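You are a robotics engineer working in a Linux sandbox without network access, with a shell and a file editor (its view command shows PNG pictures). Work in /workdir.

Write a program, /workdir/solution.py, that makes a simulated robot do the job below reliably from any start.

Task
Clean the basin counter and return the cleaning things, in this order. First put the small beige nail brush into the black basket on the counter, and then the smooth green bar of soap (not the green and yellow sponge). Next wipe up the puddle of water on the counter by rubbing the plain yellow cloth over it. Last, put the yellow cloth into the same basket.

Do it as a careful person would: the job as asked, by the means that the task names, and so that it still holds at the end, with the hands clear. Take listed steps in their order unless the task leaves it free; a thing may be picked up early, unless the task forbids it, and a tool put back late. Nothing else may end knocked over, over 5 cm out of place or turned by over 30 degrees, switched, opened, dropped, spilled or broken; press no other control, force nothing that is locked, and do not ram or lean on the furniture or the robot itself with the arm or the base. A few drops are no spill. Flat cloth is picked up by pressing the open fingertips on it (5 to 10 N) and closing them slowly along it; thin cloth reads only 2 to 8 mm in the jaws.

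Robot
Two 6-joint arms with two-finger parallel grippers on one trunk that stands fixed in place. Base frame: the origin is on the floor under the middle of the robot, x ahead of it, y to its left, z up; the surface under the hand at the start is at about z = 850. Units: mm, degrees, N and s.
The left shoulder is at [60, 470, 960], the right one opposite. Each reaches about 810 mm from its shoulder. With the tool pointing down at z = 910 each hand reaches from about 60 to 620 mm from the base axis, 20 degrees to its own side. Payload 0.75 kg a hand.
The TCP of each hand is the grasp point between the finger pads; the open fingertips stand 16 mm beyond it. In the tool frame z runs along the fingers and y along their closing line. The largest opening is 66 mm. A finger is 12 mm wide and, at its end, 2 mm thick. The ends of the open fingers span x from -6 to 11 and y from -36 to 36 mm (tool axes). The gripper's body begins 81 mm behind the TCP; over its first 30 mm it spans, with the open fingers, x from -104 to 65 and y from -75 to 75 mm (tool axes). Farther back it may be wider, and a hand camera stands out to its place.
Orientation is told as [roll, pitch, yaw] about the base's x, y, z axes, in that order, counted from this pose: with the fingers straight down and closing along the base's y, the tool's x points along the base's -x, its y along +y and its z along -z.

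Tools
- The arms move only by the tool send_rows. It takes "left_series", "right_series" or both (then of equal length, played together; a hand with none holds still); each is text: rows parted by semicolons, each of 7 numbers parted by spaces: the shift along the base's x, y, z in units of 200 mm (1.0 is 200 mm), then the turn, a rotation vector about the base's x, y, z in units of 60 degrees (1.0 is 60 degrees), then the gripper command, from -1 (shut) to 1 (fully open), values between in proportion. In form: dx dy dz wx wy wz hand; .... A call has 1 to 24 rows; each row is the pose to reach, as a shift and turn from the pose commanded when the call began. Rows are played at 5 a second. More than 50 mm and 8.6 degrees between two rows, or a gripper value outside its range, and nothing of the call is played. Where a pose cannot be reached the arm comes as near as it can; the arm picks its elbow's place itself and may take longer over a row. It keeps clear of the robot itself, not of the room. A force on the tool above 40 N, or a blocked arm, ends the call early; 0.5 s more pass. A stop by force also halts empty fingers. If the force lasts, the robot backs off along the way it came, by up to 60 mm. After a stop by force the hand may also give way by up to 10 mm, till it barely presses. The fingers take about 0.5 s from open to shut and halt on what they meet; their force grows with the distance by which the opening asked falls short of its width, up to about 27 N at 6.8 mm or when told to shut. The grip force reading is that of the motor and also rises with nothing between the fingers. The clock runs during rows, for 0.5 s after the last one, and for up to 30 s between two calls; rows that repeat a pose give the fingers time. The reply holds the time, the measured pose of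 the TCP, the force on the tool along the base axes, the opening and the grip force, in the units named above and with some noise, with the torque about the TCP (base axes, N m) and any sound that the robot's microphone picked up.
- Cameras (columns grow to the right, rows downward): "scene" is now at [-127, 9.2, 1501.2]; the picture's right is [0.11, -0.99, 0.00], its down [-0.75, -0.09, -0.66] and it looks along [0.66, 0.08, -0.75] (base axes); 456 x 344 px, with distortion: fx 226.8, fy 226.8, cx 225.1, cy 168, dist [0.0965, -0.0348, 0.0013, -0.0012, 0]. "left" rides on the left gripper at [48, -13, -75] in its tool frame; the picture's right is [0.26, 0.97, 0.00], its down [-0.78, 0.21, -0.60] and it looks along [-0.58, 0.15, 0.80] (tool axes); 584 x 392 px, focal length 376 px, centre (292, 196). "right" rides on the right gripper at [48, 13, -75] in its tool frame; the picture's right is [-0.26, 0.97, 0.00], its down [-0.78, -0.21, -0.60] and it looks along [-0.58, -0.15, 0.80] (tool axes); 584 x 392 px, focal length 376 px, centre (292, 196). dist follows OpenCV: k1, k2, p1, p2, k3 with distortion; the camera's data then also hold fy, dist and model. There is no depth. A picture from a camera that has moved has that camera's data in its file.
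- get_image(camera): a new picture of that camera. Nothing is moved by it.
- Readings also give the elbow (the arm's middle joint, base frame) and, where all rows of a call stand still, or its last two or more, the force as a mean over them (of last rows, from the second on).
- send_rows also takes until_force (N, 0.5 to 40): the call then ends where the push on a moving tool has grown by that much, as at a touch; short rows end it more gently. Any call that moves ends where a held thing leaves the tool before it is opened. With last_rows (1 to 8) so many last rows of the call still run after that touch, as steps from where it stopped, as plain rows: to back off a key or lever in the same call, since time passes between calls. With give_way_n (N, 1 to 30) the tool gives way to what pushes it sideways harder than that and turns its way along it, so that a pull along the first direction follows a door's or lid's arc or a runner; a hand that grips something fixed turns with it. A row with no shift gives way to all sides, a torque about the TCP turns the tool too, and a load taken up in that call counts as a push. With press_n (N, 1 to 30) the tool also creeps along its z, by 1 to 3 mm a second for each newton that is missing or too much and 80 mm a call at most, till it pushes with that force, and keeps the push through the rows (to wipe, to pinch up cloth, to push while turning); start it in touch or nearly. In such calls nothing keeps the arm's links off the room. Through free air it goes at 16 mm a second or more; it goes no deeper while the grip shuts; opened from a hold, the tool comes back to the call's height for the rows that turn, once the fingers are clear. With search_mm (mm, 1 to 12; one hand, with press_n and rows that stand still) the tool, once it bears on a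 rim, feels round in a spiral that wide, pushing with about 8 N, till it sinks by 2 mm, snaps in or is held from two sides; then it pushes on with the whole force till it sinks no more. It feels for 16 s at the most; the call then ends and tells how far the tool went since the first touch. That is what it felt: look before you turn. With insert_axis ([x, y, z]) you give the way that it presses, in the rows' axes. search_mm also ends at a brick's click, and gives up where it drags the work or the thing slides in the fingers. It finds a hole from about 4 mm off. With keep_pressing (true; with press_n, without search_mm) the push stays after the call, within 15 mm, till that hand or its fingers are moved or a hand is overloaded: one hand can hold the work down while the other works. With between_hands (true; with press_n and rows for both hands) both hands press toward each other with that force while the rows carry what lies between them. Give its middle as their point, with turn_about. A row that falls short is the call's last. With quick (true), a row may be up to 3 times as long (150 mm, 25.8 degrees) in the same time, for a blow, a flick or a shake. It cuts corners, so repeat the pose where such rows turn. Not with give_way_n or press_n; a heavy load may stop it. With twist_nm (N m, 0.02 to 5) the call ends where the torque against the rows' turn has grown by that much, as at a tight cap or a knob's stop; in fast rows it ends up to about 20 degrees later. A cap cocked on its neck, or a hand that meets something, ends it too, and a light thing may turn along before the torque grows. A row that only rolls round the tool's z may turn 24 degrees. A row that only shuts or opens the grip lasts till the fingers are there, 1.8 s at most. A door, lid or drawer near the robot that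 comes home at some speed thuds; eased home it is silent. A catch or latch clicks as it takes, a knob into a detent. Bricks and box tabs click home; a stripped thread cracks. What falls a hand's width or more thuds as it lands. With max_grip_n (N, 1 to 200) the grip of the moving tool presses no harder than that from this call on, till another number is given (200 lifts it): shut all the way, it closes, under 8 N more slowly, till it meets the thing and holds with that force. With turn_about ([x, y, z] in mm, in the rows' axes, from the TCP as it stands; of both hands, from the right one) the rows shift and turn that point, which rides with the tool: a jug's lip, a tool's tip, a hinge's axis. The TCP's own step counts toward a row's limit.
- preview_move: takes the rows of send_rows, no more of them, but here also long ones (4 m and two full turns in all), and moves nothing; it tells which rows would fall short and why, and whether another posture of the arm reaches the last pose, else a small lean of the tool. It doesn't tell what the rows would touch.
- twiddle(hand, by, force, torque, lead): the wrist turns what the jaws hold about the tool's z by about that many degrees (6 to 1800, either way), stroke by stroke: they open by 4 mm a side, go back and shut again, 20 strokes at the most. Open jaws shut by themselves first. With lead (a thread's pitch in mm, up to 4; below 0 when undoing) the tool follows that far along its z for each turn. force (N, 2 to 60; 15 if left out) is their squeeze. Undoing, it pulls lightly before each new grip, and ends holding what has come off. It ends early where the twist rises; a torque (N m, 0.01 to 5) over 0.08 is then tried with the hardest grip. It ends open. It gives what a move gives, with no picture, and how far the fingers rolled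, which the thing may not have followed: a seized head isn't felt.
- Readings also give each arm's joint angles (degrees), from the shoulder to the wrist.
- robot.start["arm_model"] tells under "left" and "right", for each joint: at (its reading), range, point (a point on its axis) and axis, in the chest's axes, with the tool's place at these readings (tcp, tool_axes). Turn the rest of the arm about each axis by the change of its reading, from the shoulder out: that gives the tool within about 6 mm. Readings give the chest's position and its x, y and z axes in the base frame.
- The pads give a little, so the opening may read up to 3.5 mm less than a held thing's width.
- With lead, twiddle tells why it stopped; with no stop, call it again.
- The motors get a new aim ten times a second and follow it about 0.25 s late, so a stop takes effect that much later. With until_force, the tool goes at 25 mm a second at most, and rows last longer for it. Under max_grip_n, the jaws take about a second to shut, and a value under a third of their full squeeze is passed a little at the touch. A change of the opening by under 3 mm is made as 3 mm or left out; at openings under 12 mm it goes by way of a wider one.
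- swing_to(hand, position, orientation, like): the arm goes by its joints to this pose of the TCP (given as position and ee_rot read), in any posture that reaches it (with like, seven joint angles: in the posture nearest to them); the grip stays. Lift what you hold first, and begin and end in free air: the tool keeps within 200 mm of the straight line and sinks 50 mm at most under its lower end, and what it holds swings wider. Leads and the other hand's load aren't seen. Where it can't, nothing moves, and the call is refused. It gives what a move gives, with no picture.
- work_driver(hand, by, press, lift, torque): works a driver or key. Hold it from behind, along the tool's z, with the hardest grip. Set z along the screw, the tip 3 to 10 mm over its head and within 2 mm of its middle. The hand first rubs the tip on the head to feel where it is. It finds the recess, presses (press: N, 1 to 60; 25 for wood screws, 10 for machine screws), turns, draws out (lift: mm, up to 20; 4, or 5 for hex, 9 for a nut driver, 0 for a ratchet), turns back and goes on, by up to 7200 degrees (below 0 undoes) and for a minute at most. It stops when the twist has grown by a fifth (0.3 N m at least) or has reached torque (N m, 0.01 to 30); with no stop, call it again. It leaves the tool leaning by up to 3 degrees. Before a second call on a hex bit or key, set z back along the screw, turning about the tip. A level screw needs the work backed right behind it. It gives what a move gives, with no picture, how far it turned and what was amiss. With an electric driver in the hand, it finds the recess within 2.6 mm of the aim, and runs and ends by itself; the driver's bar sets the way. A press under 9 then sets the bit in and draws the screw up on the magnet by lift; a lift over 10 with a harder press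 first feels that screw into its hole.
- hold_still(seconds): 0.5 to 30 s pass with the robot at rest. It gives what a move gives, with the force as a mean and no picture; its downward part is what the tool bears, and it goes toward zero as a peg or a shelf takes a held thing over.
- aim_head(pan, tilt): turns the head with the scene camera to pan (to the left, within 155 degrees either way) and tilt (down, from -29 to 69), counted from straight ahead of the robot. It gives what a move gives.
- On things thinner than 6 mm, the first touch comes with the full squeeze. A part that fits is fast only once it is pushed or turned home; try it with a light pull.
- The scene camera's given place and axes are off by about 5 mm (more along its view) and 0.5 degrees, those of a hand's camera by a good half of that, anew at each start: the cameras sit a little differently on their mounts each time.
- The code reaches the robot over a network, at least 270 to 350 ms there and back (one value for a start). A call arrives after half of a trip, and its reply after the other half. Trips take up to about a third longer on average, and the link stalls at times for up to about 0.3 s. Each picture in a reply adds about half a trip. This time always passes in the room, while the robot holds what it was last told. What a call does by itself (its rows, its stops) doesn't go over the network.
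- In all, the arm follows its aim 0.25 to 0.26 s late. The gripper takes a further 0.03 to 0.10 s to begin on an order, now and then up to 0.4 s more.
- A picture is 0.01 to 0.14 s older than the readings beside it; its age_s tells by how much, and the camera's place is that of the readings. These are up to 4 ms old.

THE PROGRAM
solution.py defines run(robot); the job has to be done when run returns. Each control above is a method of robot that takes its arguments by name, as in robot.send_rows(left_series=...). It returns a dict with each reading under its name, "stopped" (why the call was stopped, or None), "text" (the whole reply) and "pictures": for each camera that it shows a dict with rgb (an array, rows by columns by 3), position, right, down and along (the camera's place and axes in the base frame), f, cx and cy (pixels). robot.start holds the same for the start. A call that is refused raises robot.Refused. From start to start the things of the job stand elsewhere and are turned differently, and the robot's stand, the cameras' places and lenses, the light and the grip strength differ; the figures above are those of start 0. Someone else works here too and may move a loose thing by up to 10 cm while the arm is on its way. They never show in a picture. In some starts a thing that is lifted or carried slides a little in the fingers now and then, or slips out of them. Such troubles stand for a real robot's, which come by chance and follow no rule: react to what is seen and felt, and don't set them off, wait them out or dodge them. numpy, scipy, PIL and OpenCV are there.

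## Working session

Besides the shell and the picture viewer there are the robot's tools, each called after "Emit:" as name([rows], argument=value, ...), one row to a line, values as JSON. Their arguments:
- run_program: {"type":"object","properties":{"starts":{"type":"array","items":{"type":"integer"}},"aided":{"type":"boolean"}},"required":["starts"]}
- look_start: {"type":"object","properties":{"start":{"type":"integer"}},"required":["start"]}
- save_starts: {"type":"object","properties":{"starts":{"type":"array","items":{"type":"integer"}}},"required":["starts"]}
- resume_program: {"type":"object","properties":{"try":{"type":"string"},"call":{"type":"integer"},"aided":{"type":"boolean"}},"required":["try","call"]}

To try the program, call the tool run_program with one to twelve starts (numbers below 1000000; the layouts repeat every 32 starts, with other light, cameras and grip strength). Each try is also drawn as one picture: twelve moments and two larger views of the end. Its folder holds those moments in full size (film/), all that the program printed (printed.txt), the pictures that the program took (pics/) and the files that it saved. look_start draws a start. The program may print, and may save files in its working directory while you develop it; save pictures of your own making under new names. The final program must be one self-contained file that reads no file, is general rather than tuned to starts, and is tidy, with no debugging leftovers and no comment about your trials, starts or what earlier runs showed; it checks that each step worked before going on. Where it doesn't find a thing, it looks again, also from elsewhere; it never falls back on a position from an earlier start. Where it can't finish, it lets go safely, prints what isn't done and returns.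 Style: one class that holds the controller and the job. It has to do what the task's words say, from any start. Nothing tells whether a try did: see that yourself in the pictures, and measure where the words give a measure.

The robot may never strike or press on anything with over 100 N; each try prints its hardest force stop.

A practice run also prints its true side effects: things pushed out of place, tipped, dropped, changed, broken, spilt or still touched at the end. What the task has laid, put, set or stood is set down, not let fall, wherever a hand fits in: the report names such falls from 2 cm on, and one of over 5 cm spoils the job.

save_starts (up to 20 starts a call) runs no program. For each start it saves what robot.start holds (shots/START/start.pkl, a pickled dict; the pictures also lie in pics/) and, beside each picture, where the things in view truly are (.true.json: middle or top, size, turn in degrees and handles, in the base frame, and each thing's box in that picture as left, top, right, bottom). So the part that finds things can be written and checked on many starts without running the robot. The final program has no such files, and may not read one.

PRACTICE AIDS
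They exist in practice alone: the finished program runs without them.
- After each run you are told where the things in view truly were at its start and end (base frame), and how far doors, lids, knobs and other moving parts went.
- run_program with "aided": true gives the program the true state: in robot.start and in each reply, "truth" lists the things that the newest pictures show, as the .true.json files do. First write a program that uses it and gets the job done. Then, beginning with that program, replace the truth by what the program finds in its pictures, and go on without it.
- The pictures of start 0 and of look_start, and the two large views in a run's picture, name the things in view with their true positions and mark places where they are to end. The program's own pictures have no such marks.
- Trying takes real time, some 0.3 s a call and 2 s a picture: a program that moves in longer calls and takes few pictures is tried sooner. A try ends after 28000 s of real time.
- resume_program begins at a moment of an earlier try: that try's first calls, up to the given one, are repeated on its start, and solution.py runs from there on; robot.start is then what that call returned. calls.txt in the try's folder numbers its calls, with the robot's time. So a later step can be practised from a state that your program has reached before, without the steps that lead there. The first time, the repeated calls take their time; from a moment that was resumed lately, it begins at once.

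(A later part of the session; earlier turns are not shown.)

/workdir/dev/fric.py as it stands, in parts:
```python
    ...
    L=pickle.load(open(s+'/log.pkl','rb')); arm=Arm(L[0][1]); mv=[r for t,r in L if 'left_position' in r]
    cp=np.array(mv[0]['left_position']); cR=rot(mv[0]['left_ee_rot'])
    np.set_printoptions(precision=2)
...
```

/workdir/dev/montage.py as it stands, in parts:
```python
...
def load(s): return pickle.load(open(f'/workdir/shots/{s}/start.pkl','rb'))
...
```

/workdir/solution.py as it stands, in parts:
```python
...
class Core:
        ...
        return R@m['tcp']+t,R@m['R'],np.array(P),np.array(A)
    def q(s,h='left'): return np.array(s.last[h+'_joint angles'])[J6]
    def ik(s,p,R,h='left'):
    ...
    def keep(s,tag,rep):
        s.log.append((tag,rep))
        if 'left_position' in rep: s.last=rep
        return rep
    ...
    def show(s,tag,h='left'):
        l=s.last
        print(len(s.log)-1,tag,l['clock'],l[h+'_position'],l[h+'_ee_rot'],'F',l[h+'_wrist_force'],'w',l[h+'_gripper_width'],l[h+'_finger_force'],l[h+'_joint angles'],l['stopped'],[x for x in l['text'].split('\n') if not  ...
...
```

```bash
cd /workdir; mkdir -p src; cat > src/10_head.py <<'E'
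"""Clean the basin counter: brush and soap into the basket, wipe up the puddle, cloth into the basket.

The left arm does the work. Its readings are some degrees off, so it first calibrates itself on the
grain of the counter. The head camera finds things roughly, the left hand's camera measures them from
close by, and the right hand's camera checks the wiping. Units: mm, degrees, N.
"""
from itertools import combinations, product
from types import SimpleNamespace

import cv2
import numpy as np
from scipy.optimize import least_squares, minimize
from scipy.spatial.transform import Rotation


class CounterCleaner:
    """The controller of both arms, the vision and the job."""

E
cat > src/20_const.py <<'E'
    # The counter, and the part of it that is mapped from above at 1 mm a pixel: (x, y) of the map's
    # first pixel, and its (columns, rows). Rows run against x and columns against y.
    TOP = 850.0
    MAP_CORNER = (800.0, 650.0)
    MAP_SIZE = (800, 650)

    # The arm and its hand.
    JOINTS = [0, 1, 3, 4, 5, 6]
    DOWN = np.diag([-1.0, 1.0, -1.0])
    WRIST_TO_TCP = 200.0
    WRIST_REACH = 600.0
    OPENING = 66.0
    CAMERA_AT = {"left": np.array([48.0, -13.0, -75.0]), "right": np.array([48.0, 13.0, -75.0])}
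    SIGHT = {"left": np.array([-0.48, 0.13, 0.87]), "right": np.array([-0.48, -0.13, 0.87])}
    # The open fingers in the left hand's picture, each outline beginning at the fingertip's corner,
    # and these two corners in the tool frame.
    FINGER_OUTLINES = (np.array([(170, 86), (168, 121), (22, 400), (-40, 440), (-40, 101)]),
                       np.array([(415, 146), (400, 176), (448, 400), (624, 440), (624, 254)]))
    FINGER_CORNERS = np.array([(7.5, -33.3, 16.0), (7.5, 33.3, 16.0)])

    # What is expected of the calibration's unknowns: six joint offsets, six joint sags (per N m),
    # the hand camera's shift and turn on its mount, and the height of the arm's base.
    DOUBT = np.array([1.0, 0.7, 0.7, 4, 3, 3] + [0.01, 0.1, 0.15, 0.2, 0.2, 0.01] + [0.7] * 3 + [0.3] * 3 + [1.5])

E
cat > src/30_init.py <<'E'
    def __init__(self, robot):
        self.robot = robot
        self.state = robot.start
        self.jaws = {"left": 1.0, "right": 1.0}
        chest = np.array(robot.start["chest position"])
        self.arms = {}
        for hand, model in robot.start["arm_model"].items():
            axes = np.array(model["axis"])[self.JOINTS]
            self.arms[hand] = SimpleNamespace(
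                zero=np.array(model["at"])[self.JOINTS], limits=np.array(model["range"])[self.JOINTS],
                points=np.array(model["point"])[self.JOINTS] + chest,
                axes=axes / np.linalg.norm(axes, axis=1, keepdims=True), tcp=model["tcp"] + chest,
                tool=Rotation.from_matrix(np.transpose(model["tool_axes"])).as_matrix())
        self.shoulder = self.arms["left"].points[1]
        self.errors = np.zeros(len(self.DOUBT))
        self.finger_shifts = np.zeros((2, 2))
        self.counter_hue = {}
        self.basket = None

E
cat > src/40_kin.py <<'E'
    # ------------------------------------------------------------------ geometry and kinematics

    @staticmethod
    def turn(vector):
        """The matrix of a rotation vector."""
        return Rotation.from_rotvec(vector, degrees=True).as_matrix()

    @classmethod
    def attitude(cls, heading, pitch=0.0, roll=0.0):
        """Tool axes with the fingers down, facing `heading`, leaning forward by `pitch` and left by `roll`."""
        angles = np.stack(np.broadcast_arrays(roll, np.negative(pitch), heading), axis=-1)
        return Rotation.from_euler("xyz", angles, degrees=True).as_matrix() @ cls.DOWN

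    def bearing(self, point):
        """The direction from the left shoulder to a point."""
        return np.degrees(np.arctan2(point[1] - self.shoulder[1], point[0] - self.shoulder[0]))

    def forward(self, joints, hand="left"):
        """TCP, tool axes, joint points and joint axes, for one posture or an array of them."""
        arm = self.arms[hand]
        change = np.asarray(joints) - arm.zero
        axes, shift = np.eye(3), np.zeros(3)
        points, pivots = [], []
        for i, (point, axis) in enumerate(zip(arm.points, arm.axes)):
            step = self.turn(change[..., i, None] * axis)
            shift = shift + (axes @ (point - step @ point)[..., None])[..., 0]
            axes = axes @ step
            points.append(axes @ point + shift)
            pivots.append(axes @ axis)
        return axes @ arm.tcp + shift, axes @ arm.tool, np.stack(points, -2), np.stack(pivots, -2)

    def joint_errors(self, joints, errors):
        """How far the left arm's joints truly stand from their readings: an offset, and sag under its weight."""
        tcp, _, points, pivots = self.forward(joints)
        shoulder, elbow, wrist = (points[..., i, None, :] for i in (1, 2, 4))
        links = (((shoulder + elbow) / 2, 8.0, 1), ((elbow + wrist) / 2, 7.5, 2),
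                 (0.55 * wrist + 0.45 * tcp[..., None, :], 9.0, 4))
        torques = sum((np.cross(middle - points, [0, 0, -weight]) * pivots).sum(-1) * (np.arange(6) <= last)
                      for middle, weight, last in links) / 1000
        return errors[:6] + errors[6:12] * torques

    def correction(self, joints, errors):
        """The rigid motion (matrix, shift) that takes the left hand from where it is read to where it is."""
        read_tcp, read_axes = self.forward(joints)[:2]
        tcp, axes = self.forward(joints + self.joint_errors(joints, errors))[:2]
        matrix = axes @ np.swapaxes(read_axes, -1, -2)
        return matrix, tcp - (matrix @ read_tcp[..., None])[..., 0] + [0, 0, errors[18]]

    def joints(self, hand="left"):
        return np.array(self.state[hand + "_joint angles"])[self.JOINTS]

    def pose(self):
        """The left hand's true TCP and tool axes."""
        matrix, shift = self.correction(self.joints(), self.errors)
        axes = Rotation.from_euler("xyz", self.state["left_ee_rot"], degrees=True).as_matrix() @ self.DOWN
        return matrix @ self.state["left_position"] + shift, matrix @ axes

    def posture(self, tcp, axes, hand="left"):
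        """The joint readings at which the hand truly has this pose, or None where it is out of reach."""
        arm = self.arms[hand]
        joints = arm.zero.copy()
        joints[5] += np.degrees(np.arctan2(-axes[0, 1], axes[1, 1])) * (1 if hand == "left" else -1)
        aim = tcp - [0, 0, self.errors[18]] if hand == "left" else tcp
        for _ in range(40):
            at, frame, points, pivots = self.forward(joints, hand)
            miss = np.r_[aim - at, 200 * Rotation.from_matrix(axes @ frame.T).as_rotvec()]
            if np.linalg.norm(miss) < 0.05:
                break
            slopes = np.r_[np.cross(pivots, at - points).T, 200 * pivots.T]
            step = np.degrees(np.linalg.solve(slopes.T @ slopes + 25 * np.eye(6), slopes.T @ miss))
            joints += step * min(1, 20 / np.abs(step).max())
        else:
            return None
        if hand == "left":
            joints -= self.joint_errors(joints, self.errors)
        joints[5] = (joints[5] + 180) % 360 - 180
        inside = np.all((joints > arm.limits[:, 0] + 4) & (joints < arm.limits[:, 1] - 4))
        return joints if inside and joints[2] > 20 else None

E
cat > src/50_move.py <<'E'
    # ------------------------------------------------------------------ motion

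    def play(self, rows, hand="left", **options):
        """Send rows of (shift, turn[, jaws]) and tell why the call was stopped, or None."""
        text = ";".join(" ".join(f"{value:.5f}" for value in
                                 (*np.divide(row[:3], 200), *np.divide(row[3:6], 60), *(row[6:] or [self.jaws[hand]])))
                        for row in map(list, rows))
        self.state = self.robot.send_rows(**{hand + "_series": text}, **options)
        return self.state["stopped"]

    def move(self, tcp, axes, hand="left", step=35.0, within=None, **options):
        """Go straight to a true pose, at `step` mm a row, and tell why that was stopped, or None.

        The soft joints fall short of their aim; with `within`, the rest is made up till it is that small.
        """
        goal = self.posture(np.asarray(tcp, float), axes, hand)
        if goal is None:
            raise RuntimeError(f"the {hand} hand cannot reach {np.round(tcp)}")
        aim = self.forward(goal, hand)[0]
        for _ in range(1 if within is None else 4):
            joints, start = self.joints(hand), np.array(self.state[hand + "_position"])
            frames = self.forward(np.linspace(joints, goal, 9), hand)[1]
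            angle = np.degrees(Rotation.from_matrix(frames[1:] @ frames[:-1].transpose(0, 2, 1)).magnitude().sum())
            count = int(max(np.linalg.norm(aim - start) / step, angle / 6.5)) + 1
            shares = np.r_[0, 0.3, np.arange(1, count), count - 0.3, count, count] / count
            places = start + shares[:, None] * (aim - start)
            frames = self.forward(joints + shares[:, None] * (goal - joints), hand)[1]
            for first in range(0, len(shares) - 1, 24):
                part = slice(first + 1, first + 25)
                turns = Rotation.from_matrix(frames[part] @ frames[first].T).as_rotvec(degrees=True)
                stopped = self.play(np.c_[places[part] - places[first], turns], hand, **options)
                if stopped:
                    return stopped
            if within is None or np.linalg.norm(aim - self.state[hand + "_position"]) < within:
                break
        return None

    def set_jaws(self, opening, rows=3):
        """Bring the left hand's jaws to this opening; 0 shuts them with full force."""
        before = 2 * self.width() / self.OPENING - 1
        self.jaws["left"] = float(np.clip(2 * opening / self.OPENING - 1, -1, 1))
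        values = np.r_[np.linspace(before, self.jaws["left"], rows + 1)[1:], [self.jaws["left"]] * 2]
        self.play([[0] * 6 + [value] for value in np.clip(values, -1, 1)])

    def width(self):
        return self.state["left_gripper_width"]

E
cat > src/60_view.py <<'E'
    # ------------------------------------------------------------------ pictures

    def look(self, camera):
        """Take a picture, with its camera's true place and its colours relative to the counter's."""
        picture = self.robot.get_image(camera=camera)["pictures"][camera]
        rgb = picture["rgb"].astype(np.float32)
        lens = np.array([[picture["f"], 0, picture["cx"] - 0.5],
                         [0, picture.get("fy", picture["f"]), picture["cy"] - 0.5], [0, 0, 1]])
        if "dist" in picture:
            rgb = cv2.undistort(rgb, lens, np.asarray(picture["dist"], float))
        axes = Rotation.from_matrix(np.c_[picture["right"], picture["down"], picture["along"]]).as_matrix()
        view = SimpleNamespace(camera=camera, rgb=rgb, lens=lens, joints=self.joints(),
                               origin=np.array(picture["position"], float), axes=axes)
        view.as_read = view.origin, view.axes
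        if camera == "left":
            view.origin, view.axes = self.camera_pose(view.joints, *view.as_read, self.errors)
        view.free = self.unhidden(view)
        logs = np.log(cv2.GaussianBlur(rgb, (0, 0), 0.5 if camera == "scene" else 0.9) + 3)
        hue = logs[..., [0, 2]] - logs[..., [1]]
        if camera not in self.counter_hue:
            mapped = self.from_above(view, np.dstack([hue, logs[..., 1] * view.free]))
            self.counter_hue[camera] = self.commonest(mapped[mapped[..., 2] > 3.8][:, :2])
        view.red, view.blue = np.moveaxis(hue - self.counter_hue[camera], -1, 0)
        grey = view.free & (np.abs(view.red) < 0.06) & (np.abs(view.blue - 0.02) < 0.12) & (logs[..., 1] > 3.8)
        view.light = logs[..., 1] - (np.median(logs[..., 1][grey]) if grey.mean() > 0.02 else 4.7)
        view.counter = grey & (view.light > -0.6) & (view.light < 0.5)
        return view

    @staticmethod
    def commonest(samples):
        """The middle of the densest cluster of colour samples."""
        middle = np.median(samples, axis=0)
        for radius in (0.2, 0.1, 0.05):
            middle = np.median(samples[np.linalg.norm(samples - middle, axis=1) < radius], axis=0)
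        return middle

    def camera_pose(self, joints, origin, axes, errors):
        """The left camera's true place and axes, from those that came with a picture (or several)."""
        matrix, shift = self.correction(joints, errors)
        origin = origin + self.forward(joints)[1] @ errors[12:15]
        return (matrix @ origin[..., None])[..., 0] + shift, matrix @ axes @ self.turn(errors[15:18])

    def unhidden(self, view):
        """The pixels in which the robot does not see itself."""
        free = (view.rgb.sum(axis=2) > 0).astype(np.uint8) if view.camera == "scene" else \
            np.ones(view.rgb.shape[:2], np.uint8)
        if view.camera == "scene":
            free = cv2.morphologyEx(free, cv2.MORPH_CLOSE, np.ones((5, 5)))
            tcp, axes, points, _ = self.forward(view.joints)
            shoulder, elbow, wrist = points[[1, 2, 4]]
            parts = [(shoulder - [0, 0, 70], shoulder, 70), (shoulder, elbow, 32), (elbow, wrist, 42),
                     (wrist, tcp - 70 * axes[:, 2], 48), (tcp - 70 * axes[:, 2], tcp, 45),
                     (tcp + axes @ [0, -65, -95], tcp + axes @ [0, 65, -95], 36),
                     (tcp + axes @ [-85, 0, -115], tcp + axes @ [55, 0, -85], 36)]
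            for start, end, radius in parts:
                for point in np.linspace(start, end, 12):
                    depth = (point - view.origin) @ view.axes[:, 2]
                    if depth > 200:
                        centre = tuple(self.pixels(view, point).round().astype(int).tolist())
                        cv2.circle(free, centre, int(radius * view.lens[0, 0] / depth) + 1, 0, -1)
        else:
            for outline, shift in zip(self.FINGER_OUTLINES, self.finger_shifts):
                if view.camera == "left":
                    corners = outline + shift * np.array([[1], [1], [2], [2], [1.5]])
                else:
                    corners = outline * [-1, 1] + [free.shape[1], 0]
                corners = corners.round().astype(np.int32)
                cv2.fillPoly(free, [corners], 0)
                cv2.polylines(free, [corners], True, 0, 12 if view.camera == "left" and self.finger_shifts.any() else 60)
        return free > 0

    @staticmethod
    def pixels(view, points):
        """Where points show in a picture."""
        seen = (points - view.origin) @ view.axes @ view.lens.T
        return seen[..., :2] / np.maximum(seen[..., 2:], 1.0)

    @staticmethod
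    def on_plane(view, pixels, height):
        """The points at this height that pixels show."""
        pixels = np.asarray(pixels, float)
        flat = np.concatenate([(pixels - view.lens[:2, 2]) / np.diag(view.lens)[:2], np.ones_like(pixels[..., :1])], -1)
        rays = (view.axes @ flat[..., None])[..., 0]
        return view.origin + rays * (height - view.origin[..., 2:]) / np.minimum(rays[..., 2:], -0.01)

    def map_points(self, cells):
        """The points of the counter for (column, row) cells of its map."""
        cells = np.asarray(cells, float)
        return np.concatenate([self.MAP_CORNER - cells[..., ::-1], np.full_like(cells[..., :1], self.TOP)], -1)

    def from_above(self, view, image):
        """An image of this view laid on the map of the counter; 0 where the view shows nothing."""
        to_base = np.array([[0, -1, self.MAP_CORNER[0]], [-1, 0, self.MAP_CORNER[1]], [0, 0, self.TOP]])
        to_picture = view.lens @ view.axes.T @ (to_base - np.outer(view.origin, [0, 0, 1]))
        return cv2.warpPerspective(image.astype(np.float32), to_picture, self.MAP_SIZE,
                                   flags=cv2.INTER_LINEAR | cv2.WARP_INVERSE_MAP)

    @staticmethod
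    def smooth(image, mask, sigma):
        """A blur that takes in only the masked pixels."""
        mask = mask.astype(np.float32)
        return cv2.GaussianBlur(image * mask, (0, 0), sigma) / (cv2.GaussianBlur(mask, (0, 0), sigma) + 1e-6)

E
cat > src/70_calib.py <<'E'
    # ------------------------------------------------------------------ self-calibration

    def locate_fingers(self, views):
        """Find the fingertips in the left hand's pictures, and from them how its camera sits on the mount."""
        brightest = np.max([view.light for view in views], axis=0)
        dark = np.clip((0.85 - np.exp(brightest)) / 0.4, 0, 1).astype(np.float32)
        for i, outline in enumerate(self.FINGER_OUTLINES):
            column, row = outline[0]
            template = cv2.fillPoly(np.zeros((81, 81), np.uint8), [(outline - outline[0] + 40).astype(np.int32)], 1)
            window = dark[row - 80:row + 81, column - 80:column + 81]
            scores = cv2.matchTemplate(window, template.astype(np.float32), cv2.TM_CCOEFF_NORMED)
            self.finger_shifts[i] = np.subtract(cv2.minMaxLoc(scores)[3], 40)
        found = np.array([outline[0] for outline in self.FINGER_OUTLINES]) + self.finger_shifts
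        axes = self.forward(views[0].joints)[1].T @ views[0].as_read[1]

        def misfit(shift):
            camera = SimpleNamespace(origin=self.CAMERA_AT["left"] + shift, axes=axes, lens=views[0].lens)
            return np.r_[(self.pixels(camera, self.FINGER_CORNERS) - found).ravel(), shift / 3]
        return least_squares(misfit, np.zeros(3)).x

    def grain(self, view):
        """The counter's fine pattern on the map, and where the view shows it."""
        mask = self.from_above(view, cv2.erode(view.counter.astype(np.uint8), np.ones((7, 7)))) > 0.99
        image = self.from_above(view, np.log(view.rgb.sum(axis=2) + 20))
        return np.clip(self.smooth(image, mask, 1) - self.smooth(image, mask, 5), -0.03, 0.03) * mask, mask

    def match_grain(self, views, search):
        """Spots of the counter that two views both show, as rows of (view, view, pixel, pixel)."""
        half = 20
        maps = [self.grain(view) for view in views]
        cover = [cv2.blur(mask.astype(np.float32), (2 * half + 1,) * 2) for _, mask in maps]
        rim = half + search
        cells = np.array(list(product(range(rim, self.MAP_SIZE[0] - rim, 28), range(rim, self.MAP_SIZE[1] - rim, 28))))
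        ties = []
        for a, b in combinations(range(len(views)), 2):
            shared = (cover[a][cells[:, 1], cells[:, 0]] > 0.97) & (cover[b][cells[:, 1], cells[:, 0]] > 0.9)
            found = []
            for u, v in cells[shared]:
                scores = cv2.matchTemplate(maps[b][0][v - rim:v + rim + 1, u - rim:u + rim + 1],
                                           maps[a][0][v - half:v + half + 1, u - half:u + half + 1], cv2.TM_CCOEFF_NORMED)
                _, best, _, (du, dv) = cv2.minMaxLoc(scores)
                if best > 0.5 and 0 < min(du, dv) and max(du, dv) < 2 * search:
                    before, after = scores[[dv, dv - 1], [du - 1, du]], scores[[dv, dv + 1], [du + 1, du]]
                    peak = (du, dv) + 0.5 * (after - before) / (2 * best - before - after + 1e-6) - search
                    found.append(np.r_[a, b, self.pixels(views[a], self.map_points((u, v))),
                                       self.pixels(views[b], self.map_points((u, v) + peak))])
            if len(found) >= 3:
                ties += found
        return np.reshape(ties, (-1, 6))

    def calibrate(self, views):
        """Fit the arm's errors so that its pictures agree on the counter's grain; tell whether they now do."""
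        expected = np.zeros(len(self.DOUBT))
        expected[12:15] = self.locate_fingers(views)
        joints = np.array([view.joints for view in views])
        origins, frames = (np.array(part) for part in zip(*(view.as_read for view in views)))
        for search in (30, 16, 8):
            ties = self.match_grain(views, search)
            if len(ties) < 15:
                return False
            a, b = ties[:, :2].astype(int).T

            def gaps(errors):
                origin, axes = self.camera_pose(joints, origins, frames, errors)
                first, second = (self.on_plane(SimpleNamespace(origin=origin[i], axes=axes[i], lens=views[0].lens),
                                               pixels, self.TOP) for i, pixels in ((a, ties[:, 2:4]), (b, ties[:, 4:])))
                return (first - second)[:, :2].ravel()

            def misfit(errors):
                gap = gaps(errors) / 0.4
                gap = np.sign(gap) * np.sqrt(np.log1p(gap ** 2)) if search < 30 else gap / (1 + gap ** 2) ** 0.25
                return np.r_[gap * min(1, np.sqrt(150 / len(ties))), (errors - expected) / self.DOUBT]
            self.errors = least_squares(misfit, self.errors, x_scale=self.DOUBT, max_nfev=30).x
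            for view in views:
                view.origin, view.axes = self.camera_pose(view.joints, *view.as_read, self.errors)
        self.note("calibration", len(ties), np.median(np.abs(gaps(self.errors))).round(2), self.errors.round(2).tolist(), expected[12:15].round(1), self.finger_shifts.tolist())
        return len(ties) > 80 and np.median(np.abs(gaps(self.errors))) < 0.7

E
cat > dev/hooks.py <<'E'


import pickle as _pickle
class _Spy:
    def __init__(s, robot):
        s._r = robot; s.start = robot.start; s.Refused = robot.Refused; s.log = [('start', robot.start)]; s.out = open('moves.txt', 'w'); s.notes = []
    def __getattr__(s, name):
        def call(**kw):
            import sys
            f = sys._getframe(1); names = []
            while f and len(names) < 7:
                names.append(f.f_code.co_name); f = f.f_back
            tag = '<'.join([n for n in names if n not in ('play', 'move', 'look', 'run', '<module>', '<listcomp>', '<lambda>')][:2])
            l = getattr(s._r, name)(**kw); s.log.append((tag, l)); h = 'right' if 'right_series' in kw else 'left'
            if 'left_position' in l:
                print(len(s.log) - 1, tag, h[0], l['clock'], l[h + '_position'], l[h + '_ee_rot'], 'F', l[h + '_wrist_force'], 'w', l[h + '_gripper_width'], l[h + '_finger_force'], 'q3', l[h + '_joint angles'][3], {k: v for k, v in kw.items() if 'series' not in k} or '', l['stopped'] or '',
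                      [x for x in l['text'].split('\n') if not x.startswith(('left_', 'right_', 'chest', 'head', 'clock')) and 'allow a turn' not in x] or '', file=s.out, flush=True)
            return l
        return call
def _note(self, *a):
    print('   #', len(self.robot.log) - 1, *a, file=self.robot.out, flush=True)
CounterCleaner.note = _note
def _spy(robot, job):
    spy = _Spy(robot); c = CounterCleaner(spy)
    try: job(c)
    finally: _pickle.dump(spy.log, open('log.pkl', 'wb')); _pickle.dump({k: v for k, v in vars(c).items() if k in ('errors', 'finger_shifts', 'counter_hue', 'basket')}, open('state.pkl', 'wb'))
E
cat > dev/exp1.py <<'E'
def _job(c):
    T={t['name']:np.array(t['centre']) for t in c.robot.start['truth'] if 'centre' in t}
    def at(target,heading,dist,pitch=0,roll=0,hand='left'):
        R=c.attitude(heading,pitch,roll); return target-R@(c.CAMERA_AT[hand]+c.SIGHT[hand]*dist),R
    c.robot.aim_head(pan=35,tilt=48); c.look('scene')
    views=[]
    for x,y,h,d,p,r in [(440,380,0,400,0,0),(430,340,0,350,0,0),(420,250,-15,340,-8,0),(400,140,-35,340,-8,0),(400,100,-10,330,0,-12),(480,200,-30,330,10,0),(600,280,-20,340,8,0),(580,380,25,340,0,-10),(400,420,35,340,-12,0),(340,400,-25,350,-12,10)]:
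        c.move(*at(np.array([x,y,850.]),h,d,p,r)); views.append(c.look('left'))
    c.note(c.calibrate(views))
    c.move([300,400,1200],c.attitude(0,10)); c.look('scene')
    K=T['cleaning basket']; a=c.bearing(K)
    c.move(*at(np.r_[K[:2],900],a,450,-5)); c.look('left'); c.look('scene')
    c.move(np.r_[K[:2],1060],c.attitude(0,10)); c.look('scene')
    c.move([350,400,1100],c.attitude(0))
    B=T['nail brush']; c.move(*at(B,0,290,-10)); c.look('left')
    S=T['bar of soap']; c.move(*at(S,c.bearing(S),190,15)); c.look('left')
    c.move(*at(S,c.bearing(S)+40,170,20,-15)); c.look('left')
    c.move(*at(T['yellow duster'],c.bearing(T['yellow duster']),300,-10)); c.look('left')
    W=T['yellow duster']+[-35,-150,-15]
    c.move(*at(W,c.bearing(W),260,-10)); c.look('left')
    c.move([350,350,1100],c.attitude(0))
    c.move(*at(W,80,400,15,0,'right'),'right'); c.look('right'); c.look('scene')
def run(robot): _spy(robot,_job)
E
cat src/*.py dev/hooks.py dev/exp1.py > solution.py; python3 - <<'E'
import pickle,numpy as np,sys
sys.path.insert(0,'/workdir')
import solution as S
class R: start=pickle.load(open('shots/0/start.pkl','rb'))
c=S.CounterCleaner(R)
def at(target,heading,dist,pitch=0,roll=0,hand='left'):
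    R=c.attitude(heading,pitch,roll); return target-R@(c.CAMERA_AT[hand]+c.SIGHT[hand]*dist),R
np.set_printoptions(precision=0,suppress=True)
for x,y,h,d,p,r in [(440,380,0,400,0,0),(430,340,0,350,0,0),(420,250,-15,340,-8,0),(400,140,-35,340,-8,0),(400,100,-10,330,0,-12),(480,200,-30,330,10,0),(600,280,-20,340,8,0),(580,380,25,340,0,-10),(400,420,35,340,-12,0),(340,400,-25,350,-12,10)]:
    a=at(np.array([x,y,850.]),h,d,p,r); print(a[0],c.posture(*a))
for K in ([490,763,900.],[349,631,900.],[376,717,900.]):
    a=at(np.array(K),c.bearing(K),450,-5); print(a[0],c.posture(*a))
for W in ([432,168,850.],[332,68,850]):
    a=at(np.array(W),80,400,15,0,'right'); print(a[0],c.posture(*a,'right'))
E
```

```text
[ 296.  341. 1123.] [ 29. -16.  95.   0. 101.  29.]
[ 310.  308. 1080.] [ 33. -11.  99.   0.  93.  33.]
[ 331.  241. 1085.] [ 38.   4.  80.   3. 103.  24.]
[ 314.  162. 1085.] [ 49.  14.  67.   2. 106.  15.]
[ 294.  134. 1064.] [51.  4. 85.  9. 83. 40.]
[ 339.  247. 1040.] [ 40.  -7. 102.  -2.  75.  10.]
[ 453.  300. 1053.] [24.  8. 82. -1. 82.  4.]
[ 472.  338. 1073.] [14. 10. 75.  8. 88. 39.]
[ 363.  356. 1090.] [ 15.  -2.  87.   9. 102.  51.]
[ 245.  365. 1091.] [ 37. -19. 105.  -8. 107.   9.]
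[ 400.  647. 1230.] None
[ 249.  523. 1230.] None
[ 294.  595. 1230.] None
[ 357.  -32. 1076.] [ 53.  27.  49.   7.  90. -26.]
[ 257. -132. 1076.] [ 57.  -3.  92.   6.  78. -24.]
```

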